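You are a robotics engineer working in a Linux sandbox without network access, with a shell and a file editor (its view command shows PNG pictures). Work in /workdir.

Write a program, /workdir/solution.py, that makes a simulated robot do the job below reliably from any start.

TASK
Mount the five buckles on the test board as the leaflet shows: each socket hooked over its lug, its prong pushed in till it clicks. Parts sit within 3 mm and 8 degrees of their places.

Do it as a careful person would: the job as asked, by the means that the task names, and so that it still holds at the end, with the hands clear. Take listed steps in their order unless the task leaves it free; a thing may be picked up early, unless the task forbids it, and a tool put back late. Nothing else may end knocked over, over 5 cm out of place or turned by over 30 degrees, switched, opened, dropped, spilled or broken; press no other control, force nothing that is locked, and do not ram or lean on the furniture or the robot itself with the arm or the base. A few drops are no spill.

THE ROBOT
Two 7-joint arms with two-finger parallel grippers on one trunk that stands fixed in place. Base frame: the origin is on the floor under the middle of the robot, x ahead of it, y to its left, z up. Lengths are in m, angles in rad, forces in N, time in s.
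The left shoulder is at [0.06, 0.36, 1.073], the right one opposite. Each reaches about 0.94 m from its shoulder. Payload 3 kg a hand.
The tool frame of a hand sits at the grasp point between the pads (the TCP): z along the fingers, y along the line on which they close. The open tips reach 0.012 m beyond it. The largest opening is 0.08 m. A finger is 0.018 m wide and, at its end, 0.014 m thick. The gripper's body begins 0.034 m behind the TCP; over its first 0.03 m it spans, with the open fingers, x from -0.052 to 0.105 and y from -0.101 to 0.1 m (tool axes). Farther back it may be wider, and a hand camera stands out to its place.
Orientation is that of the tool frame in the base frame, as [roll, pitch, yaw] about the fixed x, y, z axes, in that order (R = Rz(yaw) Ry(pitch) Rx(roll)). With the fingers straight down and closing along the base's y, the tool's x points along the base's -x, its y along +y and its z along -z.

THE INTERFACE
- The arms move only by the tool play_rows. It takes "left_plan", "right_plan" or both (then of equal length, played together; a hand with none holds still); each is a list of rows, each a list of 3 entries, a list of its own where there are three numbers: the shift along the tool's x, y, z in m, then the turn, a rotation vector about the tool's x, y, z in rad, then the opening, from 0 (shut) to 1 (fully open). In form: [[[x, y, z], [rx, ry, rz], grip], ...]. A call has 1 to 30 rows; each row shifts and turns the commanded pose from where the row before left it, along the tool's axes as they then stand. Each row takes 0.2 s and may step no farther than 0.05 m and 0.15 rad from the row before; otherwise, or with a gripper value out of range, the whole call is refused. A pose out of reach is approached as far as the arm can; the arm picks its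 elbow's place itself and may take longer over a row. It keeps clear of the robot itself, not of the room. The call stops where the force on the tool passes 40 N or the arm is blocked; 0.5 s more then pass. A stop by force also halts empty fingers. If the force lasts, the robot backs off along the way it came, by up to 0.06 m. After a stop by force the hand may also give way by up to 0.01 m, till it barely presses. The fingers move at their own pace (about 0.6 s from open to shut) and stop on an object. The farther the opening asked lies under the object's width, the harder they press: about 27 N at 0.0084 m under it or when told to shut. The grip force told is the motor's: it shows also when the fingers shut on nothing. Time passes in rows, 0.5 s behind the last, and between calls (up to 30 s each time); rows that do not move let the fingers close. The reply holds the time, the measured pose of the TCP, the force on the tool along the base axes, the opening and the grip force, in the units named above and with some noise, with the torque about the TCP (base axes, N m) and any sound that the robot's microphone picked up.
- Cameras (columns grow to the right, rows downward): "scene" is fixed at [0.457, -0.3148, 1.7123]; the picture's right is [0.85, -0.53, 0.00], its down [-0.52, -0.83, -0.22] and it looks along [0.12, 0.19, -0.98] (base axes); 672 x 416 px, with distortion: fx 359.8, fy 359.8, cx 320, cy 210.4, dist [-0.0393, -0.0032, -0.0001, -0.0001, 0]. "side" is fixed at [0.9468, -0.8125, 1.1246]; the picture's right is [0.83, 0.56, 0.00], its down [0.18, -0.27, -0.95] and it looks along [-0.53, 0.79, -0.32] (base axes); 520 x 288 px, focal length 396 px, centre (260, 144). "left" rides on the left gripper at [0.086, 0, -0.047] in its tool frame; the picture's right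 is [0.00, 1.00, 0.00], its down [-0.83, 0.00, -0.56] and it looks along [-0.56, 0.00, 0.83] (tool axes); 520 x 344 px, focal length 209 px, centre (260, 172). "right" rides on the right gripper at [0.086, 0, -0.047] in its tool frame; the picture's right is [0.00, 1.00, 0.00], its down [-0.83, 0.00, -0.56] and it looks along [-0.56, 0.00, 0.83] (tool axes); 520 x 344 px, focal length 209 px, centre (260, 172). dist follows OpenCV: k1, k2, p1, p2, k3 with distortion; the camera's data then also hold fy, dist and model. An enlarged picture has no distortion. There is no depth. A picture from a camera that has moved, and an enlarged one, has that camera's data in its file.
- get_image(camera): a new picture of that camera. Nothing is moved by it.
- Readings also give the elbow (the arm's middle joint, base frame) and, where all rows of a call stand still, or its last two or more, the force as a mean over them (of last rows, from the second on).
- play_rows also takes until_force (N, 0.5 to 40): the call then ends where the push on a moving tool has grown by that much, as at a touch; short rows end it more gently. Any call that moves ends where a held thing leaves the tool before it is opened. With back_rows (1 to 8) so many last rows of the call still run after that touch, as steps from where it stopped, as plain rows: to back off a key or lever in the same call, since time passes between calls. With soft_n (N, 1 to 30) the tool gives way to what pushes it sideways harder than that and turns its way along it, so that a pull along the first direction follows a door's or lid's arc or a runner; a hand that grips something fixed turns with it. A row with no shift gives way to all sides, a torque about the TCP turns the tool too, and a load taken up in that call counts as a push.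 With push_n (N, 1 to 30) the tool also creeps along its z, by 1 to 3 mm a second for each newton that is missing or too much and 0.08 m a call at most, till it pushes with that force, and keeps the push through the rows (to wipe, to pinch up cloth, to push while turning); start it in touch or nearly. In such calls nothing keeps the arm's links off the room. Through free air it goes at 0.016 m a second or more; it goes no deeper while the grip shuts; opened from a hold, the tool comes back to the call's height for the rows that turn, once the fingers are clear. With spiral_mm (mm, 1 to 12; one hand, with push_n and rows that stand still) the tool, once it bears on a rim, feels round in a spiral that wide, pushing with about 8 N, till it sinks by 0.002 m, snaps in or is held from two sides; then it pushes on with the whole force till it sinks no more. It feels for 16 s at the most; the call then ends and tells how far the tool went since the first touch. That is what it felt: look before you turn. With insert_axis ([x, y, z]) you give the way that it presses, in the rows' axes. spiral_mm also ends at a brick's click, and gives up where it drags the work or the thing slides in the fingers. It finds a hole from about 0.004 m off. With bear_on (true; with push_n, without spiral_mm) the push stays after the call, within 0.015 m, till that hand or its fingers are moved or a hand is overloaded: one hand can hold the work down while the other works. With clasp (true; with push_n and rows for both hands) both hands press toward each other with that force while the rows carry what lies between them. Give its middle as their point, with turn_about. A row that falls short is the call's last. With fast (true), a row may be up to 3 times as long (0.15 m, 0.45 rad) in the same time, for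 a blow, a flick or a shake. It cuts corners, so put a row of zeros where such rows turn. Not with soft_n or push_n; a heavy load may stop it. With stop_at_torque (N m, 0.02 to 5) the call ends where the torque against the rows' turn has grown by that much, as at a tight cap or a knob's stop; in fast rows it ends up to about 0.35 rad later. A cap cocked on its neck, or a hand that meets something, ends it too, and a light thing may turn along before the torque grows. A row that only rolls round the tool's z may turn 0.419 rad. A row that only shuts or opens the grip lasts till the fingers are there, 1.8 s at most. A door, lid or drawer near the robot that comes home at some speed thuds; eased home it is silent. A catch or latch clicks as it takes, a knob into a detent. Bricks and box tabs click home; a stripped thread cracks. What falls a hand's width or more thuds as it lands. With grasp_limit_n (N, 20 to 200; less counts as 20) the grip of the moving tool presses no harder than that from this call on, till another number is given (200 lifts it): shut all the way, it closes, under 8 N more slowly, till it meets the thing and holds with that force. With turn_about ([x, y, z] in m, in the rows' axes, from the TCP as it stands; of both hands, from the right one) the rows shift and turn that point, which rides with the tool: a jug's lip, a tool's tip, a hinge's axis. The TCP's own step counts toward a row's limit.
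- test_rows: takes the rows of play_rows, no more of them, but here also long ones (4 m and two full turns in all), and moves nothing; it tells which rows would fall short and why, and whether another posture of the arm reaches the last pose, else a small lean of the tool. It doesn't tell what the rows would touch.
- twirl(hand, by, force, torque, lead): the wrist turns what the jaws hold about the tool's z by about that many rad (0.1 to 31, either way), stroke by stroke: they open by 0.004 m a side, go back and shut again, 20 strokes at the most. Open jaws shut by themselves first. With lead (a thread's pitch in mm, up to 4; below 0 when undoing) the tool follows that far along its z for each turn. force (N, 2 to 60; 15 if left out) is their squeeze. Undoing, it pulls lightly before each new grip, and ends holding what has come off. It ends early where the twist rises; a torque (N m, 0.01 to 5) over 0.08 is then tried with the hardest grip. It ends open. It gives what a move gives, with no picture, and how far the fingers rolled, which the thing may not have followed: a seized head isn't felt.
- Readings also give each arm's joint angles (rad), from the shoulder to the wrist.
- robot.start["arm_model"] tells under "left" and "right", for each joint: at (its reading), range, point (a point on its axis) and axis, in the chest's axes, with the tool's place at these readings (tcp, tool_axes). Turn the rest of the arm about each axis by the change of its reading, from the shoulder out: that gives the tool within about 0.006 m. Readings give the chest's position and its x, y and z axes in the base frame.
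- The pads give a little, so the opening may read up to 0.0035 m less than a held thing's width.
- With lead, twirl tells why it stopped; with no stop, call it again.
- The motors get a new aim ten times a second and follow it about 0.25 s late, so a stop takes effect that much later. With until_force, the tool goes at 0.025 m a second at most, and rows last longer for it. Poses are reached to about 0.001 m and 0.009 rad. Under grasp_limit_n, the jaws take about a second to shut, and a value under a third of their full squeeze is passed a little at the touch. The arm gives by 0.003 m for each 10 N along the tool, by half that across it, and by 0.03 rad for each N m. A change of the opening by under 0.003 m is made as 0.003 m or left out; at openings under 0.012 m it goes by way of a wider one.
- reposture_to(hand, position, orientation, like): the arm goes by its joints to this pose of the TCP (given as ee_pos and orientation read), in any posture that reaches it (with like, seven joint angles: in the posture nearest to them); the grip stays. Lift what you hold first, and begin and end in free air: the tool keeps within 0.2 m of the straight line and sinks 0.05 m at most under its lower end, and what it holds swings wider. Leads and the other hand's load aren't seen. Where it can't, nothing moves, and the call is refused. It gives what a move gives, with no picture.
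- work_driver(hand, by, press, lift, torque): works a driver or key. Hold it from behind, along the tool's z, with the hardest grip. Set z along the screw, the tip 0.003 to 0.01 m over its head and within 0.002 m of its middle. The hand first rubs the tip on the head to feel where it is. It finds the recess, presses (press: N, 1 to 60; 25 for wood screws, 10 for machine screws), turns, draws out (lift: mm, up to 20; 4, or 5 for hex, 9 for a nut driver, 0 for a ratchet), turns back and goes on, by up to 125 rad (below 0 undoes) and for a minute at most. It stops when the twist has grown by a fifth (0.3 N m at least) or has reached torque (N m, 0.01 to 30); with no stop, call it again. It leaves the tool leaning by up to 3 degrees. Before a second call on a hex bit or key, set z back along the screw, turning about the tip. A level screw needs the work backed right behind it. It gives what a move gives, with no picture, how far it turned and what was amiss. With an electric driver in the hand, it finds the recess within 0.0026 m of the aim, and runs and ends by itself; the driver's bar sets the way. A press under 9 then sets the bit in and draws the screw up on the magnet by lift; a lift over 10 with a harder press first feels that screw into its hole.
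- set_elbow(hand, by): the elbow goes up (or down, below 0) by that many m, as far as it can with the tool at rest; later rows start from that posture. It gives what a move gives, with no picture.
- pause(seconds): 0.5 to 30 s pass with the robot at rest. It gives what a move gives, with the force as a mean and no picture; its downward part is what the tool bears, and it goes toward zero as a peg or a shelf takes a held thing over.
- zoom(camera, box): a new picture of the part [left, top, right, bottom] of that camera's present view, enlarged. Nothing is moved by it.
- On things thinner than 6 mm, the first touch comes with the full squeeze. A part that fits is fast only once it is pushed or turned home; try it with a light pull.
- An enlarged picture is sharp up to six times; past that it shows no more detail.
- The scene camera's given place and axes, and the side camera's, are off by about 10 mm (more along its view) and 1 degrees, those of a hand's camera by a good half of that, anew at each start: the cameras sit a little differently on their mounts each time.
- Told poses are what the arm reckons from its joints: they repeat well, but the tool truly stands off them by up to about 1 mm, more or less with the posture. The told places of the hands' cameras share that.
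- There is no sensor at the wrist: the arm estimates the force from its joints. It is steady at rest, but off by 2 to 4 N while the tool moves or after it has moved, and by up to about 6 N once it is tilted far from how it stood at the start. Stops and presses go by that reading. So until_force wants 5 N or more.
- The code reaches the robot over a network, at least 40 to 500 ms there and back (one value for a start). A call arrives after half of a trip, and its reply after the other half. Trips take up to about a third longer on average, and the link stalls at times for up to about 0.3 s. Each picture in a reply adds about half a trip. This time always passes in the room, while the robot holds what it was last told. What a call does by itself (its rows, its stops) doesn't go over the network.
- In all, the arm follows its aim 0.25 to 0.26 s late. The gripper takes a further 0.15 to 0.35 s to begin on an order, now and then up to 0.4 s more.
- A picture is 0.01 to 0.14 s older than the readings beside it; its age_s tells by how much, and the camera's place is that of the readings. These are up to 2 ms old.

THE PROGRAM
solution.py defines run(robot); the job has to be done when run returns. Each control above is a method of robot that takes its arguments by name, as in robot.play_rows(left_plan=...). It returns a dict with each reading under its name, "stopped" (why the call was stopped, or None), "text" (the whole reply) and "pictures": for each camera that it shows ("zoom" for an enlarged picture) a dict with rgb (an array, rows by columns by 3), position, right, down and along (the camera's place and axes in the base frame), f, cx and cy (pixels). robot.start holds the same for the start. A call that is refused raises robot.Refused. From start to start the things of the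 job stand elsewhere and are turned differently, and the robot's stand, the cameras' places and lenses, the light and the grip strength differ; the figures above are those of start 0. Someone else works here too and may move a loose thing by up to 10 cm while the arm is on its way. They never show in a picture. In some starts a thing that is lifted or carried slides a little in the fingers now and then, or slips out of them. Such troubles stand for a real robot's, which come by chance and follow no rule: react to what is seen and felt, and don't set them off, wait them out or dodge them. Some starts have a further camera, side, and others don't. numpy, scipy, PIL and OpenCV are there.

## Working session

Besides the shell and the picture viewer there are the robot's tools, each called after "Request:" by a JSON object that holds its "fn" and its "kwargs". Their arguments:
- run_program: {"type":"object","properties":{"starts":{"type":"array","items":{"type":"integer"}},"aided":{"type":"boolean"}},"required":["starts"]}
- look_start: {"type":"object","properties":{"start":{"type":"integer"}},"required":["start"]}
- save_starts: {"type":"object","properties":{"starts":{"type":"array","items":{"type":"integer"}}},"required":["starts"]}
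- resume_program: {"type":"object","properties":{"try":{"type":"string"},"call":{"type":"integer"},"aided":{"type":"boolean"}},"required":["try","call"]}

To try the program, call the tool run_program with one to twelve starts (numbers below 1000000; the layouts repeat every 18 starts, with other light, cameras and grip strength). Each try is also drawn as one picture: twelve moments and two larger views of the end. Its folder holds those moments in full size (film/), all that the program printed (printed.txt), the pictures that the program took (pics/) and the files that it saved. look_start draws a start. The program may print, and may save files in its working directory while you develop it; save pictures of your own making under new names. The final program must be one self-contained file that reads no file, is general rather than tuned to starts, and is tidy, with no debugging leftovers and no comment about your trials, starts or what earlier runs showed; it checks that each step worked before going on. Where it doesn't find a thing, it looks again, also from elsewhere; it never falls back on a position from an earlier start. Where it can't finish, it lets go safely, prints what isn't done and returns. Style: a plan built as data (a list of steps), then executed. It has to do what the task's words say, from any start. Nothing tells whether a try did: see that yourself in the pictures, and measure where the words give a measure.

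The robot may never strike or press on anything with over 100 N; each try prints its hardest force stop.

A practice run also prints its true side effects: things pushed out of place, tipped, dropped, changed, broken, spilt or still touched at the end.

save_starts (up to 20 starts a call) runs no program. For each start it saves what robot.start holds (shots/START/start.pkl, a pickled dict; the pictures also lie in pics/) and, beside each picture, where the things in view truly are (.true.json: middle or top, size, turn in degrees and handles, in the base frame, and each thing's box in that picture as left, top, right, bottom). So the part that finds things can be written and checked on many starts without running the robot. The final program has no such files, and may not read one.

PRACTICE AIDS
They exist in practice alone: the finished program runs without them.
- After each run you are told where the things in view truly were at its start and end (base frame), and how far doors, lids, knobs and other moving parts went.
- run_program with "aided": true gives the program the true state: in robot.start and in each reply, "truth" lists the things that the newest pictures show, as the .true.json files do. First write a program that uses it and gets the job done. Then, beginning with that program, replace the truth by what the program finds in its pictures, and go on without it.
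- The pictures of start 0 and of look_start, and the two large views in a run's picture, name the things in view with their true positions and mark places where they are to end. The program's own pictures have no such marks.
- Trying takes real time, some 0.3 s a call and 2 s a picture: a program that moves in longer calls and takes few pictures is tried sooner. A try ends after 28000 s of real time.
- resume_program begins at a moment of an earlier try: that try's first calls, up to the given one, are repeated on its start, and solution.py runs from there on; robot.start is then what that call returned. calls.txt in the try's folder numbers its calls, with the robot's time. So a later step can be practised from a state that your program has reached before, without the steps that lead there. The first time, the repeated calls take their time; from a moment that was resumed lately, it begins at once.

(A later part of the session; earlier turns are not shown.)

Request:
{"fn": "run_program", "kwargs": {"starts": [1017,1018,1019,1020,1021,1022,1023,1024,1025,2000,2001,2002]}}

```text
start 1017: the program ran to its end; ended at 639 s after 355 calls; force stops 0; side effects: none; picture: runs/043_start1017/film.png
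truly, at the start (base frame, m): buckle socket middle [0.441, 0.011, 0.726], turned -30.0 degrees; buckle socket middle [0.506, -0.01, 0.726], turned -55.0 degrees; buckle socket middle [0.669, 0.243, 0.726], turned -66.0 degrees; buckle socket middle [0.552, -0.091, 0.726], turned -49.0 degrees; buckle socket middle [0.529, 0.139, 0.727], turned -36.0 degrees; buckle prong middle [0.68, -0.15, 0.726], turned -32.0 degrees; buckle prong middle [0.623, -0.12, 0.726], turned -48.0 degrees; buckle prong middle [0.751, -0.233, 0.726], turned -61.0 degrees; buckle prong middle [0.902, -0.107, 0.726], turned -48.0 degrees; buckle prong middle [0.909, -0.195, 0.727], turned -47.0 degrees; door lever middle [0.679, 0.625, 1.021], turned to -0.0 degrees (shut 0.0, open 40.0)
truly, at the end (base frame, m): buckle socket middle [0.661, 0.115, 0.742], turned -45.0 degrees; buckle socket middle [0.698, 0.076, 0.742], turned -45.0 degrees; buckle socket middle [0.737, 0.035, 0.742], turned -45.0 degrees; buckle socket middle [0.78, -0.011, 0.742], turned -45.0 degrees; buckle socket middle [0.829, -0.064, 0.743], turned -45.0 degrees; buckle prong middle [0.648, 0.102, 0.742], turned -45.0 degrees; buckle prong middle [0.685, 0.063, 0.742], turned -45.0 degrees; buckle prong middle [0.724, 0.021, 0.742], turned -45.0 degrees; buckle prong middle [0.767, -0.025, 0.742], turned -45.0 degrees; buckle prong middle [0.816, -0.077, 0.743], turned -45.0 degrees
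truly, parts that move: door lever turns from 0 (shut) to 40 (open) degrees: -0 at the start, -0 to -0 on the way, -0 at the end

start 1018: the program ran to its end; ended at 689 s after 445 calls; force stops 0; side effects: none; picture: runs/043_start1018/film.png
truly, at the start (base frame, m): buckle socket middle [0.397, 0.097, 0.726], turned -35.0 degrees; buckle socket middle [0.416, -0.036, 0.726], turned -44.0 degrees; buckle socket middle [0.591, 0.264, 0.726], turned -5.0 degrees; buckle socket middle [0.499, -0.091, 0.726], turned -33.0 degrees; buckle socket middle [0.478, 0.127, 0.727], turned -43.0 degrees; buckle prong middle [0.631, -0.198, 0.726], turned -54.0 degrees; buckle prong middle [0.553, -0.162, 0.726], turned -24.0 degrees; buckle prong middle [0.669, -0.254, 0.726], turned -29.0 degrees; buckle prong middle [0.883, -0.121, 0.726], turned -38.0 degrees; buckle prong middle [0.811, -0.21, 0.727], turned -54.0 degrees; door lever middle [0.609, 0.625, 1.021], turned to -0.0 degrees (shut 0.0, open 40.0); light switch rocker middle [0.837, 0.342, 1.193], turned to 7.0 degrees (shut -7.0, open 7.0); test board middle [0.651, -0.007, 0.736], turned -45.0 degrees; bearing block middle [0.781, -0.357, 0.743], turned -39.0 degrees; leaflet middle [0.868, 0.151, 0.853], turned -42.0 degrees; bearing block middle [0.827, -0.311, 0.743], turned -31.0 degrees
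truly, at the end (base frame, m): buckle socket middle [0.591, 0.115, 0.742], turned -45.0 degrees; buckle socket middle [0.626, 0.077, 0.742], turned -45.0 degrees; buckle socket middle [0.666, 0.035, 0.742], turned -45.0 degrees; buckle socket middle [0.71, -0.012, 0.742], turned -45.0 degrees; buckle socket middle [0.758, -0.064, 0.743], turned -45.0 degrees; buckle prong middle [0.577, 0.102, 0.742], turned -45.0 degrees; buckle prong middle [0.613, 0.064, 0.742], turned -45.0 degrees; buckle prong middle [0.653, 0.021, 0.742], turned -45.0 degrees; buckle prong middle [0.696, -0.025, 0.742], turned -45.0 degrees; buckle prong middle [0.744, -0.077, 0.743], turned -45.0 degrees; door lever middle [0.609, 0.625, 1.021], turned to -0.0 degrees (shut 0.0, open 40.0)
truly, parts that move: door lever turns from 0 (shut) to 40 (open) degrees: -0 at the start, -0 to -0 on the way, -0 at the end; light switch rocker turns from -7 (shut) to 7 (open) degrees: 7 at the start, 7 to 7 on the way, 7 at the end

start 1019: the program ran to its end; ended at 618 s after 357 calls; force stops 0; side effects: none; picture: runs/043_start1019/film.png
truly, at the start (base frame, m): buckle socket middle [0.371, -0.065, 0.726], turned -31.0 degrees; buckle socket middle [0.424, -0.036, 0.726], turned -78.0 degrees; buckle socket middle [0.506, 0.138, 0.726], turned -26.0 degrees; buckle socket middle [0.48, -0.147, 0.726], turned -67.0 degrees; buckle socket middle [0.435, 0.093, 0.727], turned -25.0 degrees; buckle prong middle [0.574, -0.261, 0.726], turned -59.0 degrees; buckle prong middle [0.533, -0.191, 0.726], turned -47.0 degrees; buckle prong middle [0.642, -0.28, 0.726], turned -22.0 degrees; buckle prong middle [0.792, -0.167, 0.726], turned -41.0 degrees; buckle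 prong middle [0.755, -0.244, 0.727], turned -24.0 degrees; bearing block middle [0.746, -0.392, 0.743], turned -39.0 degrees; bearing block middle [0.792, -0.346, 0.743], turned -31.0 degrees; leaflet middle [0.796, 0.13, 0.853], turned -49.0 degrees; bearing block middle [0.788, -0.435, 0.743], turned -54.0 degrees; bearing block middle [0.834, -0.389, 0.743], turned -49.0 degrees; tumbler barrel middle [0.873, -0.308, 0.769], turned 135.0 degrees
truly, at the end (base frame, m): buckle socket middle [0.556, 0.079, 0.742], turned -45.0 degrees; buckle socket middle [0.591, 0.041, 0.742], turned -46.0 degrees; buckle socket middle [0.63, 0.0, 0.742], turned -45.0 degrees; buckle socket middle [0.674, -0.047, 0.742], turned -45.0 degrees; buckle socket middle [0.722, -0.099, 0.743], turned -45.0 degrees; buckle prong middle [0.542, 0.066, 0.742], turned -45.0 degrees; buckle prong middle [0.578, 0.028, 0.742], turned -46.0 degrees; buckle prong middle [0.617, -0.013, 0.742], turned -45.0 degrees; buckle prong middle [0.661, -0.06, 0.742], turned -45.0 degrees; buckle prong middle [0.709, -0.112, 0.743], turned -45.0 degrees

start 1020: the program ran to its end; ended at 473 s after 331 calls; force stops 0; side effects: none; picture: runs/043_start1020/film.png
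truly, at the start (base frame, m): buckle socket middle [0.363, -0.106, 0.726], turned -26.0 degrees; buckle socket middle [0.447, -0.131, 0.726], turned -61.0 degrees; buckle socket middle [0.526, 0.116, 0.726], turned -62.0 degrees; buckle socket middle [0.486, -0.191, 0.726], turned -43.0 degrees; buckle socket middle [0.445, 0.025, 0.727], turned -12.0 degrees; buckle prong middle [0.621, -0.302, 0.726], turned -28.0 degrees; buckle prong middle [0.556, -0.275, 0.726], turned -27.0 degrees; buckle prong middle [0.643, -0.38, 0.726], turned -44.0 degrees; buckle prong middle [0.818, -0.242, 0.726], turned -34.0 degrees; buckle prong middle [0.752, -0.309, 0.727], turned -57.0 degrees; leaflet middle [0.769, 0.08, 0.853], turned -45.0 degrees; bearing block middle [0.746, -0.463, 0.743], turned -39.0 degrees; test board middle [0.615, -0.113, 0.736], turned -45.0 degrees; bearing block middle [0.792, -0.417, 0.743], turned -31.0 degrees; bearing block middle [0.788, -0.506, 0.743], turned -54.0 degrees; bearing block middle [0.834, -0.46, 0.743], turned -49.0 degrees
truly, at the end (base frame, m): buckle socket middle [0.556, 0.008, 0.742], turned -45.0 degrees; buckle socket middle [0.591, -0.029, 0.742], turned -45.0 degrees; buckle socket middle [0.631, -0.072, 0.742], turned -44.0 degrees; buckle socket middle [0.673, -0.118, 0.742], turned -46.0 degrees; buckle socket middle [0.722, -0.17, 0.743], turned -45.0 degrees; buckle prong middle [0.542, -0.005, 0.742], turned -45.0 degrees; buckle prong middle [0.578, -0.042, 0.742], turned -45.0 degrees; buckle prong middle [0.618, -0.085, 0.742], turned -44.0 degrees; buckle prong middle [0.66, -0.131, 0.742], turned -46.0 degrees; buckle prong middle [0.709, -0.183, 0.743], turned -45.0 degrees; door middle [0.369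, 0.723, 0.999], turned to 0.0 degrees (shut 0.0, open 100.0)
truly, parts that move: door turns from 0 (shut) to 100 (open) degrees: 0 at the start, 0 to 0 on the way, 0 at the end

start 1021: the program ran to its end; ended at 474 s after 330 calls; force stops 0; side effects: none; picture: runs/043_start1021/film.png
truly, at the start (base frame, m): buckle socket middle [0.403, -0.028, 0.726], turned -37.0 degrees; buckle socket middle [0.424, -0.089, 0.726], turned -21.0 degrees; buckle socket middle [0.543, 0.119, 0.726], turned -14.0 degrees; buckle socket middle [0.514, -0.196, 0.726], turned -63.0 degrees; buckle socket middle [0.465, 0.05, 0.727], turned -40.0 degrees; buckle prong middle [0.651, -0.307, 0.726], turned -71.0 degrees; buckle prong middle [0.607, -0.21, 0.726], turned -29.0 degrees; buckle prong middle [0.726, -0.348, 0.726], turned -35.0 degrees; buckle prong middle [0.876, -0.195, 0.726], turned -26.0 degrees; buckle prong middle [0.81, -0.239, 0.727], turned -44.0 degrees; leaflet middle [0.77, 0.106, 0.853], turned -46.0 degrees; test board middle [0.651, -0.078, 0.736], turned -45.0 degrees; door lever middle [0.609, 0.554, 1.021], turned to -0.0 degrees (shut 0.0, open 40.0); bearing block middle [0.781, -0.428, 0.743], turned -39.0 degrees; bearing block middle [0.827, -0.382, 0.743], turned -31.0 degrees
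truly, at the end (base frame, m): buckle socket middle [0.59, 0.044, 0.742], turned -45.0 degrees; buckle socket middle [0.626, 0.006, 0.742], turned -45.0 degrees; buckle socket middle [0.665, -0.036, 0.742], turned -45.0 degrees; buckle socket middle [0.709, -0.082, 0.742], turned -45.0 degrees; buckle socket middle [0.757, -0.134, 0.743], turned -45.0 degrees; buckle prong middle [0.577, 0.031, 0.742], turned -45.0 degrees; buckle prong middle [0.613, -0.007, 0.742], turned -45.0 degrees; buckle prong middle [0.652, -0.05, 0.742], turned -45.0 degrees; buckle prong middle [0.696, -0.095, 0.742], turned -45.0 degrees; buckle prong middle [0.744, -0.148, 0.743], turned -45.0 degrees; door lever middle [0.609, 0.554, 1.021], turned to -0.0 degrees (shut 0.0, open 40.0); door middle [0.404, 0.758, 0.999], turned to 0.0 degrees (shut 0.0, open 100.0)
truly, parts that move: door lever turns from 0 (shut) to 40 (open) degrees: -0 at the start, -0 to -0 on the way, -0 at the end; door turns from 0 (shut) to 100 (open) degrees: 0 at the start, 0 to 0 on the way, 0 at the end

start 1022: the program ran to its end; ended at 484 s after 329 calls; force stops 0; side effects: none; picture: runs/043_start1022/film.png
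truly, at the start (base frame, m): buckle socket middle [0.421, -0.1, 0.726], turned -28.0 degrees; buckle socket middle [0.505, -0.173, 0.726], turned -48.0 degrees; buckle socket middle [0.563, 0.076, 0.726], turned -20.0 degrees; buckle socket middle [0.489, -0.241, 0.726], turned -47.0 degrees; buckle socket middle [0.456, -0.017, 0.727], turned -52.0 degrees; buckle prong middle [0.618, -0.331, 0.726], turned -70.0 degrees; buckle prong middle [0.547, -0.283, 0.726], turned -13.0 degrees; buckle prong middle [0.707, -0.396, 0.726], turned -45.0 degrees; buckle prong middle [0.87, -0.267, 0.726], turned -35.0 degrees; buckle prong middle [0.814, -0.336, 0.727], turned -37.0 degrees; light switch rocker middle [0.837, 0.2, 1.193], turned to 7.0 degrees (shut -7.0, open 7.0); door lever middle [0.609, 0.483, 1.021], turned to -0.0 degrees (shut 0.0, open 40.0); bearing block middle [0.781, -0.499, 0.743], turned -39.0 degrees; bearing block middle [0.827, -0.453, 0.743], turned -31.0 degrees; test board middle [0.651, -0.148, 0.736], turned -45.0 degrees; bearing block middle [0.824, -0.541, 0.743], turned -54.0 degrees
truly, at the end (base frame, m): buckle socket middle [0.59, -0.026, 0.742], turned -46.0 degrees; buckle socket middle [0.626, -0.065, 0.742], turned -45.0 degrees; buckle socket middle [0.666, -0.107, 0.742], turned -45.0 degrees; buckle socket middle [0.709, -0.153, 0.742], turned -45.0 degrees; buckle socket middle [0.758, -0.206, 0.743], turned -45.0 degrees; buckle prong middle [0.577, -0.039, 0.742], turned -46.0 degrees; buckle prong middle [0.613, -0.078, 0.742], turned -45.0 degrees; buckle prong middle [0.653, -0.12, 0.742], turned -45.0 degrees; buckle prong middle [0.696, -0.166, 0.742], turned -45.0 degrees; buckle prong middle [0.745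, -0.219, 0.743], turned -45.0 degrees; door lever middle [0.609, 0.483, 1.021], turned to -0.0 degrees (shut 0.0, open 40.0); door middle [0.404, 0.687, 0.999], turned to 0.0 degrees (shut 0.0, open 100.0)
truly, parts that move: light switch rocker turns from -7 (shut) to 7 (open) degrees: 7 at the start, 7 to 7 on the way, 7 at the end; door lever turns from 0 (shut) to 40 (open) degrees: -0 at the start, -0 to -0 on the way, -0 at the end; door turns from 0 (shut) to 100 (open) degrees: 0 at the start, 0 to 0 on the way, 0 at the end

start 1023: the program ran to its end; ended at 588 s after 355 calls; force stops 0; side effects: none; picture: runs/043_start1023/film.png
truly, at the start (base frame, m): buckle socket middle [0.337, -0.036, 0.726], turned 1.0 degrees; buckle socket middle [0.423, -0.092, 0.726], turned -60.0 degrees; buckle socket middle [0.468, 0.111, 0.726], turned -54.0 degrees; buckle socket middle [0.447, -0.191, 0.726], turned -57.0 degrees; buckle socket middle [0.38, 0.057, 0.727], turned -42.0 degrees; buckle prong middle [0.59, -0.29, 0.726], turned -35.0 degrees; buckle prong middle [0.522, -0.235, 0.726], turned -18.0 degrees; buckle prong middle [0.658, -0.339, 0.726], turned -24.0 degrees; buckle prong middle [0.788, -0.166, 0.726], turned -45.0 degrees; buckle prong middle [0.724, -0.285, 0.727], turned -86.0 degrees; leaflet middle [0.799, 0.042, 0.853], turned -45.0 degrees; door lever middle [0.538, 0.554, 1.021], turned to -0.0 degrees (shut 0.0, open 40.0); test board middle [0.58, -0.078, 0.736], turned -45.0 degrees; bearing block middle [0.711, -0.428, 0.743], turned -39.0 degrees; bearing block middle [0.757, -0.382, 0.743], turned -31.0 degrees; bearing block middle [0.753, -0.47, 0.743], turned -54.0 degrees
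truly, at the end (base frame, m): buckle socket middle [0.52, 0.044, 0.742], turned -46.0 degrees; buckle socket middle [0.556, 0.006, 0.742], turned -46.0 degrees; buckle socket middle [0.595, -0.036, 0.742], turned -46.0 degrees; buckle socket middle [0.638, -0.082, 0.742], turned -47.0 degrees; buckle socket middle [0.687, -0.134, 0.743], turned -45.0 degrees; buckle prong middle [0.506, 0.031, 0.742], turned -46.0 degrees; buckle prong middle [0.542, -0.007, 0.742], turned -46.0 degrees; buckle prong middle [0.582, -0.049, 0.742], turned -46.0 degrees; buckle prong middle [0.624, -0.095, 0.742], turned -47.0 degrees; buckle prong middle [0.673, -0.147, 0.743], turned -45.0 degrees; door lever middle [0.538, 0.554, 1.021], turned to -0.0 degrees (shut 0.0, open 40.0); door middle [0.334, 0.758, 0.999], turned to 0.0 degrees (shut 0.0, open 100.0)
truly, parts that move: door lever turns from 0 (shut) to 40 (open) degrees: -0 at the start, -0 to -0 on the way, -0 at the end; door turns from 0 (shut) to 100 (open) degrees: 0 at the start, 0 to 0 on the way, 0 at the end

start 1024: the program ran to its end; ended at 617 s after 343 calls; force stops 0; side effects: none; picture: runs/043_start1024/film.png
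truly, at the start (base frame, m): buckle socket middle [0.286, -0.022, 0.726], turned -47.0 degrees; buckle socket middle [0.336, -0.079, 0.726], turned -53.0 degrees; buckle socket middle [0.447, 0.083, 0.726], turned -41.0 degrees; buckle socket middle [0.445, -0.151, 0.726], turned -58.0 degrees; buckle socket middle [0.381, 0.05, 0.727], turned -28.0 degrees; buckle prong middle [0.556, -0.265, 0.726], turned -71.0 degrees; buckle prong middle [0.516, -0.22, 0.726], turned -49.0 degrees; buckle prong middle [0.617, -0.35, 0.726], turned -38.0 degrees; buckle prong middle [0.822, -0.159, 0.726], turned -75.0 degrees; buckle prong middle [0.74, -0.271, 0.727], turned -84.0 degrees; leaflet middle [0.722, 0.117, 0.853], turned -49.0 degrees; light switch rocker middle [0.766, 0.271, 1.193], turned to 7.0 degrees (shut -7.0, open 7.0); test board middle [0.58, -0.078, 0.736], turned -45.0 degrees; bearing block middle [0.711, -0.428, 0.743], turned -39.0 degrees; bearing block middle [0.757, -0.382, 0.743], turned -31.0 degrees; bearing block middle [0.753, -0.47, 0.743], turned -54.0 degrees
truly, at the end (base frame, m): buckle socket middle [0.52, 0.044, 0.742], turned -45.0 degrees; buckle socket middle [0.556, 0.005, 0.742], turned -46.0 degrees; buckle socket middle [0.595, -0.036, 0.742], turned -45.0 degrees; buckle socket middle [0.638, -0.082, 0.742], turned -45.0 degrees; buckle socket middle [0.687, -0.134, 0.743], turned -45.0 degrees; buckle prong middle [0.506, 0.031, 0.742], turned -45.0 degrees; buckle prong middle [0.543, -0.008, 0.742], turned -46.0 degrees; buckle prong middle [0.582, -0.049, 0.742], turned -45.0 degrees; buckle prong middle [0.625, -0.095, 0.742], turned -45.0 degrees; buckle prong middle [0.674, -0.148, 0.743], turned -45.0 degrees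; door lever middle [0.538, 0.554, 1.021], turned to -0.0 degrees (shut 0.0, open 40.0); light switch rocker middle [0.766, 0.271, 1.193], turned to 7.0 degrees (shut -7.0, open 7.0); door middle [0.334, 0.758, 0.999], turned to 0.0 degrees (shut 0.0, open 100.0)
truly, parts that move: light switch rocker turns from -7 (shut) to 7 (open) degrees: 7 at the start, 7 to 7 on the way, 7 at the end; door lever turns from 0 (shut) to 40 (open) degrees: -0 at the start, -0 to -0 on the way, -0 at the end; door turns from 0 (shut) to 100 (open) degrees: 0 at the start, 0 to 0 on the way, 0 at the end

start 1025: the program ran to its end; ended at 622 s after 433 calls; force stops 0; side effects: none; picture: runs/043_start1025/film.png
truly, at the start (base frame, m): buckle socket middle [0.276, 0.139, 0.726], turned 23.0 degrees; buckle socket middle [0.369, 0.166, 0.726], turned 8.0 degrees; buckle socket middle [0.294, 0.347, 0.726], turned -6.0 degrees; buckle socket middle [0.474, 0.14, 0.726], turned 20.0 degrees; buckle socket middle [0.303, 0.282, 0.727], turned -1.0 degrees; buckle prong middle [0.722, 0.171, 0.726], turned -1.0 degrees; buckle prong middle [0.577, 0.142, 0.726], turned 14.0 degrees; buckle prong middle [0.773, 0.159, 0.726], turned -3.0 degrees; buckle prong middle [0.784, 0.372, 0.726], turned -15.0 degrees; buckle prong middle [0.757, 0.258, 0.727], turned -17.0 degrees; light switch rocker middle [0.4, 0.684, 1.193], turned to 7.0 degrees (shut -7.0, open 7.0); leaflet middle [0.561, 0.563, 0.853], turned 3.0 degrees; bearing block middle [0.855, 0.15, 0.743], turned 6.0 degrees; test board middle [0.515, 0.305, 0.736], turned 0.0 degrees; bearing block middle [0.855, 0.215, 0.743], turned 14.0 degrees; bearing block middle [0.915, 0.15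, 0.743], turned -9.0 degrees
truly, at the end (base frame, m): buckle socket middle [0.387, 0.349, 0.742], turned 0.0 degrees; buckle socket middle [0.439, 0.347, 0.742], turned 0.0 degrees; buckle socket middle [0.497, 0.345, 0.742], turned 1.0 degrees; buckle socket middle [0.56, 0.343, 0.742], turned 0.0 degrees; buckle socket middle [0.631, 0.341, 0.743], turned 0.0 degrees; buckle prong middle [0.387, 0.33, 0.742], turned 0.0 degrees; buckle prong middle [0.439, 0.329, 0.742], turned 0.0 degrees; buckle prong middle [0.497, 0.326, 0.742], turned 1.0 degrees; buckle prong middle [0.56, 0.324, 0.742], turned 0.0 degrees; buckle prong middle [0.631, 0.322, 0.743], turned 0.0 degrees; light switch rocker middle [0.4, 0.684, 1.193], turned to 7.0 degrees (shut -7.0, open 7.0); leaflet middle [0.561, 0.563, 0.853], turned 3.0 degrees; test board middle [0.515, 0.305, 0.736], turned 0.0 degrees
truly, parts that move: light switch rocker turns from -7 (shut) to 7 (open) degrees: 7 at the start, 7 to 7 on the way, 7 at the end; door lever turns from 0 (shut) to 40 (open) degrees: -0 at the start, -0 to -0 on the way, -0 at the end

start 2000: the program ran to its end; ended at 623 s after 332 calls; force stops 0; side effects: none; picture: runs/043_start2000/film.png
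truly, at the start (base frame, m): buckle socket middle [0.284, -0.096, 0.726], turned -30.0 degrees; buckle socket middle [0.36, -0.178, 0.726], turned -62.0 degrees; buckle socket middle [0.477, 0.065, 0.726], turned -25.0 degrees; buckle socket middle [0.433, -0.243, 0.726], turned -75.0 degrees; buckle socket middle [0.423, -0.01, 0.727], turned -31.0 degrees; buckle prong middle [0.546, -0.364, 0.726], turned -54.0 degrees; buckle prong middle [0.525, -0.278, 0.726], turned -52.0 degrees; buckle prong middle [0.626, -0.396, 0.726], turned -6.0 degrees; buckle prong middle [0.812, -0.279, 0.726], turned -23.0 degrees; buckle prong middle [0.743, -0.331, 0.727], turned -61.0 degrees; leaflet middle [0.753, 0.045, 0.853], turned -49.0 degrees; test board middle [0.58, -0.148, 0.736], turned -45.0 degrees; bearing block middle [0.711, -0.499, 0.743], turned -39.0 degrees
truly, at the end (base frame, m): buckle socket middle [0.52, -0.026, 0.742], turned -45.0 degrees; buckle socket middle [0.556, -0.064, 0.742], turned -45.0 degrees; buckle socket middle [0.595, -0.106, 0.742], turned -45.0 degrees; buckle socket middle [0.639, -0.153, 0.742], turned -45.0 degrees; buckle socket middle [0.687, -0.205, 0.743], turned -45.0 degrees; buckle prong middle [0.507, -0.039, 0.742], turned -45.0 degrees; buckle prong middle [0.542, -0.078, 0.742], turned -45.0 degrees; buckle prong middle [0.582, -0.12, 0.742], turned -45.0 degrees; buckle prong middle [0.626, -0.167, 0.742], turned -45.0 degrees; buckle prong middle [0.674, -0.219, 0.743], turned -45.0 degrees; door middle [0.334, 0.687, 0.999], turned to 0.0 degrees (shut 0.0, open 100.0)
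truly, parts that move: door turns from 0 (shut) to 100 (open) degrees: 0 at the start, 0 to 0 on the way, 0 at the end

start 2001: the program ran to its end; ended at 551 s after 376 calls; force stops 0; side effects: none; picture: runs/043_start2001/film.png
truly, at the start (base frame, m): buckle socket middle [0.331, 0.019, 0.726], turned -48.0 degrees; buckle socket middle [0.442, -0.087, 0.726], turned -84.0 degrees; buckle socket middle [0.488, 0.145, 0.726], turned -53.0 degrees; buckle socket middle [0.483, -0.158, 0.726], turned -40.0 degrees; buckle socket middle [0.426, 0.058, 0.727], turned -40.0 degrees; buckle prong middle [0.57, -0.244, 0.726], turned -46.0 degrees; buckle prong middle [0.539, -0.211, 0.726], turned -46.0 degrees; buckle prong middle [0.688, -0.318, 0.726], turned -24.0 degrees; buckle prong middle [0.86, -0.122, 0.726], turned -72.0 degrees; buckle prong middle [0.776, -0.234, 0.727], turned -70.0 degrees; leaflet middle [0.744, 0.156, 0.853], turned -49.0 degrees; bearing block middle [0.746, -0.392, 0.743], turned -39.0 degrees; bearing block middle [0.792, -0.346, 0.743], turned -31.0 degrees; tumbler barrel middle [0.873, -0.308, 0.769], turned 135.0 degrees; test board middle [0.615, -0.042, 0.736], turned -45.0 degrees; bearing block middle [0.788, -0.435, 0.743], turned -54.0 degrees
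truly, at the end (base frame, m): buckle socket middle [0.556, 0.079, 0.742], turned -45.0 degrees; buckle socket middle [0.592, 0.041, 0.742], turned -45.0 degrees; buckle socket middle [0.631, -0.001, 0.742], turned -45.0 degrees; buckle socket middle [0.673, -0.048, 0.742], turned -45.0 degrees; buckle socket middle [0.722, -0.099, 0.743], turned -45.0 degrees; buckle prong middle [0.542, 0.066, 0.742], turned -45.0 degrees; buckle prong middle [0.578, 0.028, 0.742], turned -45.0 degrees; buckle prong middle [0.618, -0.014, 0.742], turned -45.0 degrees; buckle prong middle [0.66, -0.061, 0.742], turned -45.0 degrees; buckle prong middle [0.709, -0.112, 0.743], turned -45.0 degrees

start 2002: the program ran to its end; ended at 473 s after 343 calls; force stops 0; side effects: none; picture: runs/043_start2002/film.png
truly, at the start (base frame, m): buckle socket middle [0.433, 0.064, 0.726], turned -36.0 degrees; buckle socket middle [0.443, -0.035, 0.726], turned -52.0 degrees; buckle socket middle [0.527, 0.208, 0.726], turned -36.0 degrees; buckle socket middle [0.521, -0.07, 0.726], turned -30.0 degrees; buckle socket middle [0.474, 0.143, 0.727], turned -19.0 degrees; buckle prong middle [0.638, -0.246, 0.726], turned -64.0 degrees; buckle prong middle [0.557, -0.134, 0.726], turned -31.0 degrees; buckle prong middle [0.743, -0.237, 0.726], turned -8.0 degrees; buckle prong middle [0.866, -0.093, 0.726], turned -62.0 degrees; buckle prong middle [0.812, -0.165, 0.727], turned -36.0 degrees; leaflet middle [0.814, 0.204, 0.853], turned -44.0 degrees; light switch rocker middle [0.837, 0.342, 1.193], turned to 7.0 degrees (shut -7.0, open 7.0); test board middle [0.651, -0.007, 0.736], turned -45.0 degrees; bearing block middle [0.781, -0.357, 0.743], turned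 -39.0 degrees; door lever middle [0.609, 0.625, 1.021], turned to -0.0 degrees (shut 0.0, open 40.0); bearing block middle [0.827, -0.311, 0.743], turned -31.0 degrees
truly, at the end (base frame, m): buckle socket middle [0.591, 0.115, 0.742], turned -45.0 degrees; buckle socket middle [0.627, 0.076, 0.742], turned -45.0 degrees; buckle socket middle [0.666, 0.035, 0.742], turned -45.0 degrees; buckle socket middle [0.709, -0.012, 0.742], turned -45.0 degrees; buckle socket middle [0.757, -0.064, 0.743], turned -45.0 degrees; buckle prong middle [0.577, 0.101, 0.742], turned -45.0 degrees; buckle prong middle [0.614, 0.063, 0.742], turned -45.0 degrees; buckle prong middle [0.653, 0.022, 0.742], turned -45.0 degrees; buckle prong middle [0.696, -0.025, 0.742], turned -45.0 degrees; buckle prong middle [0.744, -0.077, 0.743], turned -45.0 degrees; door lever middle [0.609, 0.625, 1.021], turned to -0.0 degrees (shut 0.0, open 40.0)
truly, parts that move: light switch rocker turns from -7 (shut) to 7 (open) degrees: 7 at the start, 7 to 7 on the way, 7 at the end; door lever turns from 0 (shut) to 40 (open) degrees: -0 at the start, -0 to -0 on the way, -0 at the end
```

```bash
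cd /workdir && python3 summ.py 043 | cut -c1-190
```

```text
043_start1017 t  638.5  grip 26.8 minsup 0.74 snaps [15, 15, 15, 17, 16] lower 0.3 1.0 0.4 1.3 0.4 0.9 0.3 1.0 -0.3 1.2
      456.6 #258   SLIDE black prong ('right', 
      478.1 #268   lying black prong moved [6.7, 4.7, -0.0, -0.0, 0.0, -0.0] at [222.8, -15.7, -16.0, -0.0, 0.0, -2.4] 0.88 ov 47
      536.8 #301   SLIDE blue prong ('right', '
      559.4 #311   lying blue prong moved [-2.3, 5.2, -0.0, -0.0, -0.0, 0.3] at [210.3, 10.5, -16.0, -0.0, -0.0, -2.4] 0.91 ov 54
043_start1018 t  688.5  grip 30.7 minsup 0.72 snaps [17, 19, 22, 19, 14] lower -0.2 0.7 0.5 14.0 1.2 0.1 0.9 -0.5 -0.1 0.9 0.1 1.0
      202.3 #127    STOP stopped in row 7 (right hand): the held thing left the tool; the commanded pose is now the measured one
      202.3 #127 PRINT black socket, hook it over its lug: the right arm did not get through: stopped in row 7 (right hand): the held thing left the tool; 
      235.7 #154   SLIDE black socket ('right',
      322.5 #209   held blue socket [-0.1, 1.1, -3.7, 3.5, -0.0, -0.1] 0.88 ov 47
      457.0 #296    STOP stopped in row 11 (right hand): the held thing left the tool; the commanded pose is now the measured one
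      457.0 #296 PRINT red prong, lay it before its socket: the right arm did not get through: stopped in row 11 (right hand): the held thing left the tool
      598.1 #391   SLIDE blue prong ('right', '
      616.7 #401   lying blue prong moved [4.8, 0.0, -0.0, 0.0, -0.0, -0.3] at [227.0, 81.8, -16.0, -0.0, -0.0, 7.0] 0.91 ov 74
043_start1019 t  618.0  grip 41.2 minsup 0.69 snaps [15, 20, 13, 22, 20] lower 0.2 0.6 0.3 1.2 -0.1 0.8 -0.8 0.9 -0.2 0.7
      318.2 #179 PRINT yellow prong, lay it before its socket: the jaws missed the yellow prong
043_start1020 t  473.3  grip 42.1 minsup 0.83 snaps [16, 23, 20, 16, 20] lower -0.1 1.3 1.0 2.0 0.0 1.3 0.2 1.2 -0.4 1.1
043_start1021 t  473.8  grip 31.8 minsup 0.74 snaps [20, 22, 22, 23, 19] lower 0.7 0.9 0.2 1.3 0.2 1.2 0.1 1.3 1.0 1.2
043_start1022 t  484.2  grip 29.0 minsup 0.70 snaps [25, 22, 18, 15, 12] lower 0.7 0.5 0.3 0.9 0.4 0.8 -0.4 0.8 -0.4 0.6
043_start1023 t  587.9  grip 36.4 minsup 0.61 snaps [14, 19, 22, 19, 16] lower -0.2 1.6 0.2 14.8 14.9 18.0 1.8 -0.2 1.6 -0.2 1.5 0.4 1.5
043_start1024 t  617.1  grip 41.8 minsup 0.74 snaps [17, 16, 16, 20, 19] lower 0.1 0.8 0.5 1.3 0.1 0.9 0.3 1.3 -0.1
      238.0 #128 PRINT blue socket, hook it over its lug: the blue socket has slipped out of the jaws
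      240.3 #130    STOP stopped in row 1 (right hand): the held thing left the tool; the commanded pose is now the measured one
043_start1025 t  621.9  grip 30.5 minsup 0.74 snaps [16, 20, 20, 18, 19] lower 0.0 0.8 0.2 0.9 -0.8 1.5 0.0 17.0 1.1 -0.7 13.9 0.9
043_start2000 t  622.8  grip 36.5 minsup 0.71 snaps [16, 20, 18, 19, 22] lower 0.5 1.3 -0.2 1.4 0.4 1.0 0.1 1.2 0.3 1.4
043_start2001 t  551.1  grip 17.5 minsup 0.71 snaps [19, 20, 25, 13, 18] lower -0.1 0.1 1.1 0.0 1.1 -0.2 0.8 -0.3 0.9 0.1 0.9
       77.8 #54 PRINT green socket, hook it over its lug: the jaws missed the green socket
      275.9 #184   held green prong [-0.5, -1.5, -3.0, -1.4, 0.1, 0.0] 0.90 ov 49
      470.1 #319   SLIDE blue prong ('right', '
043_start2002 t  473.3  grip 31.0 minsup 0.73 snaps [23, 19, 21, 19, 13] lower 0.2 15.5 17.2 1.3 0.2 14.4 1.4 0.3 0.9 0.5 0.9 0.7 1.2
```

```bash
cd /workdir && grep -v ' Q ' runs/043_start1023/log.txt | grep -E 'cal|STEP.*hook|held|lower|lying' | sed -n 1,52p | cut -c1-170; echo; grep -v ' Q ' runs/043_start2002/log.txt | grep -E 'cal|STEP.*hook|held|lower|lying' | sed -n 1,40p | cut -c1-170
```

```text
  34.8 #19 cal support 0.96
  34.8 #19 cal right [578.7, -76.7, 734.7, 0.0, 0.0, -45.6] fix [0.9, -4.9, 7.5, -0.2, -0.4, -0.3] frame [0.0, 0.0, 0.0, 0.0, 0.0, 0.0]
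  73.5 #47 STEP ('green socket', 'hook it over its lug', 0)
  82.4 #50   lying green socket moved [-1.5, -2.4, -0.0, -0.0, 0.0, -0.1] at [-217.1, 33.7, -16.0, -0.0, -0.0, -8.9] 0.87 ov 16
  86.1 #53   lying green socket moved [-0.0, 0.1, -0.0, 0.0, 0.0, -0.0] at [-217.1, 33.8, -16.0, 0.0, -0.0, -9.0] 0.94 ov 17
  90.4 #55    lower left -0.2 off [-0.3  0.1] F [-0.8  0.7 -1.4] False
  98.8 #60   held green socket [0.4, 0.0, 0.4, 0.1, 0.2, -0.1] 0.61 ov 18
 108.6 #64    lower left 1.6 off [0.8 0. ] F [ 2.5 -1.6  1.5] False
 113.7 #68   lying green socket moved [-1.5, 0.1, 0.0, 0.0, 0.0, -0.2] at [-20.0, 21.5, 0.0, 0.0, 0.0, -0.2] 0.88 ov 19
 113.7 #68 STEP ('yellow socket', 'hook it over its lug', 0)
 118.5 #71   lying yellow socket moved [0.2, -1.0, 0.0, 0.0, 0.0, -0.3] at [-104.1, -138.0, -16.0, 0.0, -0.0, -15.1] 0.96 ov 20
 122.6 #73    lower left 0.2 off [0.9 0.3] F [-0.5 -0.2 -1.1] False
 130.2 #78   held yellow socket [-0.4, -0.1, 0.9, 0.1, 0.1, 0.1] 0.90 ov 21
 137.7 #82    lower left 14.8 off [-0.4 -0.4] F [-2.6 -0.3  0.8] True
 139.9 #83    lower left 14.9 off [0.1 0.1] F [-2.8 -1.   1.1] True
 143.1 #86   held yellow socket [-0.1, 0.1, 0.0, 0.1, -0.1, -0.1] 0.91 ov 22
 150.2 #90    lower left 18.0 off [0.1 0.1] F [ 0.   0.5 -2.2] True
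 153.1 #93   held yellow socket [0.1, -0.0, -0.2, -0.1, 0.1, 0.0] 0.92 ov 23
 163.1 #97    lower left 1.8 off [-0.4  0.2] F [-3.6  3.1  4.1] False
 168.5 #101   lying yellow socket moved [-0.6, -1.1, 0.0, 0.0, -0.0, -0.0] at [-76.6, 23.5, 0.0, 0.0, -0.0, -0.0] 0.91 ov 24
 168.5 #101 STEP ('red socket', 'hook it over its lug', 0)
 173.5 #104   lying red socket moved [-2.3, -2.0, -0.0, 0.0, -0.0, -0.2] at [-188.3, -156.2, -16.0, 0.0, -0.0, 45.6] 0.88 ov 25
 177.1 #107   lying red socket moved [0.1, -0.0, -0.0, 0.0, -0.0, -0.0] at [-188.2, -156.2, -16.0, 0.0, 0.0, 45.5] 0.82 ov 26
 181.2 #109    lower left -0.2 off [-0.5  0.8] F [-0.6 -0.3 -0.1] False
 188.8 #114   held red socket [-1.0, 0.4, 0.4, 0.5, 0.0, 0.3] 0.84 ov 27
 198.6 #118    lower left 1.6 off [-0.4 -0.5] F [-2.4 -0.5  3.9] False
 203.7 #122   lying red socket moved [-1.2, -1.0, -0.0, 0.0, 0.0, -0.5] at [-129.7, 26.8, -0.0, 0.0, 0.0, -0.5] 0.89 ov 28
 203.7 #122 STEP ('black socket', 'hook it over its lug', 0)
 208.3 #125   lying black socket moved [-1.3, -2.4, -0.0, 0.0, 0.0, -0.2] at [-235.6, -72.1, -16.0, -0.0, -0.0, 3.1] 0.83 ov 29
 212.0 #128   lying black socket moved [0.1, 0.3, 0.0, 0.0, 0.0, 0.0] at [-235.5, -71.8, -16.0, 0.0, -0.0, 3.1] 0.91 ov 30
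 216.4 #130    lower left -0.2 off [0.2 0.5] F [-1.8  1.3 -0.8] False
 225.4 #135   held black socket [-1.1, 0.1, 0.1, 0.2, 0.0, 0.1] 0.90 ov 31
 235.2 #139    lower left 1.5 off [-0.5  0.9] F [0.9 6.2 1.4] False
 240.3 #143   lying black socket moved [-0.4, 0.8, -0.0, 0.0, 0.0, -0.1] at [115.6, 12.4, -0.0, 0.0, 0.0, -0.1] 0.76 ov 32
 240.3 #143 STEP ('blue socket', 'hook it over its lug', 0)
 245.5 #146   lying blue socket moved [0.6, -0.0, -0.0, 0.0, -0.0, -0.1] at [-16.9, -194.7, -16.0, 0.0, -0.0, -12.3] 0.94 ov 33
 249.8 #148    lower left 0.4 off [0.7 0.1] F [-0.6  1.  -0.3] False
 257.6 #153   held blue socket [-0.8, 0.2, 0.3, 0.3, 0.1, 0.1] 0.85 ov 34
 267.5 #157    lower left 1.5 off [-0.8  1.2] F [-3.   0.   3.6] False
 272.5 #161   lying blue socket moved [-1.2, 1.0, -0.0, 0.0, 0.0, -0.2] at [43.8, 17.8, -0.0, 0.0, 0.0, -0.2] 0.88 ov 35
 278.3 #164   lying green prong moved [1.9, 2.2, 0.0, 0.0, -0.0, -0.2] at [242.7, -126.2, -16.0, 0.0, -0.0, 20.6] 0.99 ov 36
 281.9 #167   lying green prong moved [-0.1, -0.1, 0.0, 0.0, -0.0, -0.0] at [242.6, -126.3, -16.0, 0.0, -0.0, 20.6] 0.96 ov 37
 286.0 #169    lower left 0.4 off [-0.4 -0.3] F [-0.2  1.5 -2.2] False
 294.9 #174   held green prong [0.3, 0.3, 0.8, -0.1, 0.0, -0.4] 0.92 ov 38
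 299.4 #176    lower left 0.8 off [ 0.8 -0.3] F [-2.2  1.1 -1.1] False
 302.3 #177    lower left 2.6 off [-0.5 -0.1] F [-3.   0.5  1.4] True
 307.0 #181   lying green prong moved [-0.4, -0.3, 0.0, 0.0, -0.0, 0.0] at [-18.9, -27.7, 0.0, 0.0, -0.0, 0.0] 0.99 ov 39
 313.4 #184   lying green prong moved [-1.6, -0.3, 0.0, 0.0, 0.0, -0.1] at [-20.5, -28.0, 0.0, 0.0, -0.0, -0.1] 0.96 ov 40
 317.6 #186    lower left 0.5 off [-0.1  0.1] F [ 0.   1.8 -0.9] False
 336.2 #198   lying buckle moved [-1.2, 0.5, 0.0, 0.0, 0.0, -1.0] at [-19.7, 21.8, 0.0, 0.0, 0.0, -1.0] 0.94 ov 41
 341.0 #201   lying yellow prong moved [0.5, -0.2, 0.0, 0.0, -0.0, -0.2] at [71.8, -150.0, -16.0, 0.0, -0.0, 26.7] 0.98 ov 42
 345.2 #203    lower left 0.2 off [ 0.4 -0.1] F [-0.9  1.3 -0.5] False

  30.5 #19 cal support 0.96
  30.5 #19 cal right [650.6, -6.9, 735.5, 0.0, 0.0, -45.1] fix [-2.8, 0.9, 13.2, 0.9, -0.2, 0.1] frame [0.0, 0.0, 0.0, 0.0, 0.0, 0.0]
  59.3 #48 STEP ('green socket', 'hook it over its lug', 0)
  67.3 #51   lying green socket moved [-1.0, -0.9, -0.0, 0.0, -0.0, -0.0] at [-237.4, 44.9, -16.0, 0.0, -0.0, 8.5] 0.87 ov 17
  70.5 #53    lower left 0.2 off [0.5 0.2] F [-0.9 -1.2  1.7] False
  77.5 #58   held green socket [-0.0, -0.3, 0.2, -0.2, 0.1, -0.1] 0.86 ov 18
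  83.7 #62    lower left 15.5 off [0.6 0.7] F [-1.   0.5  0.7] True
  86.3 #65   held green socket [0.4, 0.1, -0.0, 0.2, 0.0, 0.0] 0.88 ov 19
  92.3 #69    lower left 17.2 off [0.7 0.8] F [-0.8 -0.3  0.9] True
  94.7 #72   held green socket [-0.1, -0.3, 0.2, -0.1, -0.0, -0.0] 0.78 ov 20
 103.3 #76    lower left 1.3 off [0. 1.] F [-0.6 -0.9  6.6] False
 107.8 #80   lying green socket moved [0.3, -0.4, -0.0, 0.0, 0.0, 0.1] at [-18.2, 20.9, -0.0, 0.0, 0.0, 0.1] 0.84 ov 21
 107.8 #80 STEP ('yellow socket', 'hook it over its lug', 0)
 111.9 #83   lying yellow socket moved [-0.2, -0.5, 0.0, 0.0, -0.0, -0.3] at [-129.6, -183.8, -16.0, 0.0, -0.0, -7.5] 0.95 ov 22
 115.1 #85    lower left 0.2 off [-0.5  0.2] F [-0.1 -0.3  0.7] False
 121.7 #90   held yellow socket [-1.0, -0.4, 0.2, 0.3, -0.0, 0.2] 0.93 ov 23
 127.9 #94    lower left 14.4 off [-0.1 -0.2] F [ 0.3  0.1 -0.3] True
 131.5 #95    lower left 1.4 off [0.1 0.1] F [-5.4 -2.8  6.4] False
 135.8 #99   lying yellow socket moved [0.1, -0.0, -0.0, 0.0, -0.0, -0.4] at [-75.9, 24.6, -0.0, 0.0, -0.0, -0.4] 0.85 ov 24
 135.8 #99 STEP ('red socket', 'hook it over its lug', 0)
 139.8 #102   lying red socket moved [-0.3, -0.9, -0.0, 0.0, -0.0, 0.1] at [-201.4, -120.3, -16.0, 0.0, -0.0, 8.9] 0.88 ov 25
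 143.0 #104    lower left 0.3 off [0.8 0. ] F [-0.6  0.1  1. ] False
 149.7 #109   held red socket [0.2, -0.6, -0.1, -0.1, -0.1, -0.5] 0.86 ov 26
 158.0 #113    lower left 0.9 off [-0.3 -0.4] F [-1.1 -1.5  3.5] False
 161.9 #117   lying red socket moved [-0.2, 0.1, -0.0, 0.0, -0.0, -0.2] at [-128.7, 28.0, -0.0, 0.0, -0.0, -0.2] 0.78 ov 27
 161.9 #117 STEP ('black socket', 'hook it over its lug', 0)
 165.4 #120   lying black socket moved [-1.0, -0.6, -0.0, -0.0, -0.0, 0.0] at [-221.0, -40.8, -16.0, -0.0, -0.0, 26.3] 0.82 ov 28
 168.7 #122    lower left 0.5 off [ 0.2 -0.1] F [ 0.2 -1.  -0.2] False
 176.0 #127   held black socket [0.1, -0.4, -0.2, 0.3, -0.0, -0.1] 0.89 ov 29
 184.4 #131    lower left 0.9 off [0.2 0.1] F [ 0.5 -0.6  3.9] False
 188.3 #135   lying black socket moved [0.0, 0.2, -0.0, 0.0, -0.0, -0.0] at [116.0, 11.8, -0.0, 0.0, -0.0, -0.0] 0.73 ov 30
 188.3 #135 STEP ('blue socket', 'hook it over its lug', 0)
 192.7 #138   lying blue socket moved [-0.2, -0.5, -0.0, -0.0, -0.0, 0.0] at [-41.8, -157.2, -16.0, 0.0, -0.0, 14.6] 0.88 ov 31
 195.9 #140    lower left 0.7 off [-0.2  0.1] F [0.  0.  1.7] False
 203.0 #145   held blue socket [-0.3, 0.6, -0.2, 0.5, 0.1, 0.2] 0.84 ov 32
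 211.2 #149    lower left 1.2 off [-0.  -0.2] F [-1.   0.6  3.7] False
 215.2 #153   lying blue socket moved [0.3, -0.5, -0.0, 0.0, -0.0, 0.0] at [45.3, 16.2, -0.0, 0.0, -0.0, 0.0] 0.83 ov 33
 219.6 #156   lying green prong moved [-0.4, 0.6, 0.0, 0.0, -0.0, 0.1] at [228.2, -97.4, -16.0, 0.0, -0.0, 36.8] 0.92 ov 34
 222.8 #158    lower left -0.2 off [-0.6  0.1] F [0.  0.2 1.1] False
 229.6 #163   held green prong [-0.6, -0.9, 0.6, -0.3, -0.0, -0.3] 0.94 ov 35
```

```bash
cd /workdir && grep -v ' Q ' runs/043_start1019/log.txt | grep -B6 -A12 'jaws missed' | cut -c1-170; echo; grep -v ' Q ' runs/043_start2001/log.txt | grep -B6 -A12 'jaws missed' | cut -c1-170; echo;  grep -v ' Q ' runs/043_start1024/log.txt | grep -B8 -A14 'slipped' | cut -c1-170
```

```text
 306.9 #173 STEP ('yellow prong', 'lay it before its socket', 0)
 306.9 #173   GRIP yellow prong ('right', 'hold', [0.0, -13.0, 15.5, 0.0, 0.0, 0.0], 'jaws 37', 'slack 203', False) 0.0s
 306.9 #173    route right [(-19, 14, 94), (-19, 14, 94), (46, -175, 94), (46, -175, 94)]
 311.9 #176   lying yellow prong moved [0.0, 0.4, 0.0, -0.0, -0.0, -0.0] at [47.0, -162.0, -16.0, -0.0, -0.0, -2.5] 0.96 ov 36
 316.3 #178    lower left 0.3 off [ 0.  -0.1] F [-2.1  0.8 -0.8] False
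 318.2 #179    jaws 0.0 -> 0.0
 318.2 #179 PRINT yellow prong, lay it before its socket: the jaws missed the yellow prong
 322.6 #181 STEP ('yellow prong', 'lay it before its socket', 1)
 322.6 #181 SURVEY
 327.5 #185   anyhow red prong [126.8, -181.1, -16.0, -0.0, -0.0, -13.8] 0.96 ov 37
 327.5 #186   anyhow yellow prong [-48.3, -173.3, -16.0, 0.0, 0.0, 15.4] 0.84 ov 38
 327.5 #187   anyhow blue prong [213.6, 33.6, -16.0, -0.0, -0.0, 4.4] 0.98 ov 39
 327.5 #188   anyhow black prong [243.8, -48.8, -16.0, -0.0, -0.0, 20.9] 0.86 ov 40
 337.0 #190       UNWIND [0.206 0.035 0.684 2.051 0.009 1.374 0.105] -> [0.524 0.028 0.361 2.053 0.019 1.372 0.096] moved 0.4
 356.5 #204 survey missing []
 356.5 #204 STEP ('yellow prong', 'lay it before its socket', 2)
 356.5 #204   GRIP yellow prong ('right', 'hold', [0.0, -13.0, 15.5, 0.0, 0.0, 0.0], 'jaws 37', 'slack 163', False) 0.0s
 356.5 #204    route right [(280, -153, 314), (280, -153, 314), (-45, -186, 314), (-45, -186, 314)]
 363.9 #207   lying yellow prong moved [0.1, 0.4, 0.0, -0.0, -0.0, 0.0] at [-48.3, -172.9, -16.0, 0.0, 0.0, 15.4] 0.97 ov 41

  64.5 #48   GRIP green socket ('right', 'hold', [0.0, 28.7, 15.5, 0.0, 0.0, 0.0], 'jaws 42', 'slack 123', False) 0.0s
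  64.5 #48    route right [(279, -153, 314), (279, -153, 314), (-221, 53, 314), (-221, 53, 314)]
  72.6 #51   lying green socket moved [0.4, 0.3, -0.0, -0.0, -0.0, -0.2] at [-225.1, 24.4, -16.0, -0.0, -0.0, -8.7] 0.81 ov 17
  76.2 #53    lower left -0.1 off [-0.6 -0.3] F [0.5 0.  1.2] False
  76.2 #54 gripforce 17.5 0.2
  77.8 #54    jaws 0.0 -> 0.0
  77.8 #54 PRINT green socket, hook it over its lug: the jaws missed the green socket
  81.8 #56 STEP ('green socket', 'lay it where the jaws have room', 1)
  81.8 #56 SURVEY
  87.5 #60   anyhow red socket [130.2, -183.2, -16.0, -0.0, -0.0, 89.4] 0.45 ov 18
  87.5 #60   anyhow red prong [109.8, -171.7, -16.0, -0.0, -0.0, -0.9] 0.93 ov 19
  87.5 #61   anyhow red socket [-244.8, -173.6, -16.0, 0.0, -0.0, -2.6] 0.88 ov 20
  87.5 #62   anyhow yellow socket [64.4, -183.0, -16.0, 0.0, 0.0, -2.2] 0.39 ov 21
  87.5 #62   anyhow yellow prong [64.6, -172.3, -16.0, -0.0, 0.0, -0.7] 0.93 ov 22
  87.5 #63   anyhow yellow socket [-102.8, -167.7, -16.0, -0.0, 0.0, -39.3] 0.92 ov 23
  87.5 #64   anyhow green socket [250.0, -154.5, -16.0, 0.0, -0.0, 19.9] 0.36 ov 24
  87.5 #64   anyhow green prong [246.1, -144.0, -16.0, 0.0, -0.0, 21.0] 0.93 ov 25
  87.5 #65   anyhow green socket [-193.6, 75.3, -16.0, -0.0, -0.0, -1.2] 0.81 ov 26
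  87.5 #66   anyhow blue socket [-10.3, -196.6, -16.0, 0.0, 0.0, 5.3] 0.94 ov 27

 219.6 #119   lying black socket moved [0.6, 0.6, -0.0, 0.0, -0.0, 0.3] at [116.6, 12.1, -0.0, 0.0, -0.0, 0.3] 0.77 ov 27
 219.6 #119 STEP ('blue socket', 'hook it over its lug', 0)
 219.6 #119   GRIP blue socket ('right', 'hold', [0.0, 32.8, 15.5, 0.0, 0.0, 0.0], 'jaws 49', 'slack 165', False) 0.0s
 219.6 #119    route right [(117, 50, 88), (117, 50, 88), (-41, -135, 88), (-41, -135, 88)]
 225.2 #122   lying blue socket moved [-0.1, 0.2, -0.0, -0.0, 0.0, 0.1] at [-48.6, -167.1, -16.0, -0.0, -0.0, -13.2] 0.87 ov 28
 230.0 #124    lower left -0.1 off [0.3 0.1] F [-1.5  0.2  2.2] False
 231.9 #125    jaws 0.0 -> 39.6
 233.8 #126    route right [(-41, -136, 48), (-41, -136, 48), (46, 49, 48), (46, 49, 48)]
 238.0 #128 PRINT blue socket, hook it over its lug: the blue socket has slipped out of the jaws
 240.3 #130    STOP stopped in row 1 (right hand): the held thing left the tool; the commanded pose is now the measured one
 240.3 #130 STEP ('blue socket', 'lay it where the jaws have room', 0)
 240.3 #130 SURVEY
 246.3 #134   anyhow red prong [116.4, -146.2, -16.0, -0.0, 0.0, -26.1] 0.92 ov 29
 246.3 #135   anyhow yellow prong [55.5, -145.1, -16.0, -0.0, -0.0, -3.9] 0.94 ov 30
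 246.3 #136   anyhow green prong [218.6, -166.6, -16.0, -0.0, -0.0, 7.0] 0.98 ov 31
 246.3 #137   anyhow blue socket [45.2, 15.9, -0.0, -0.0, -0.0, -0.0] 0.83 ov 32
 246.3 #137   anyhow blue prong [65.2, 31.6, -0.0, -0.0, 0.0, 90.0] 0.17 ov 33
 246.3 #138   anyhow black prong [246.2, -26.8, -16.0, 0.0, -0.0, -39.4] 0.88 ov 34
 257.6 #140       UNWIND [ 0.136 -0.155  0.73   2.213  0.122  1.365  0.012] -> [ 0.827 -0.115  0.065  2.215  0.04   1.356  0.089] moved 0.5
 269.6 #149   anyhow blue prong [227.0, 111.6, -16.0, -0.0, 0.0, -30.4] 0.95 ov 35
 280.1 #155 survey missing []
 280.1 #155 STEP ('green prong', 'lay it before its socket', 0)
 280.1 #155   GRIP green prong ('right', 'hold', [0.0, -15.8, 17.6, 18.0, 0.0, 0.0], 'jaws 42', 'slack 229', False) 0.0s
```

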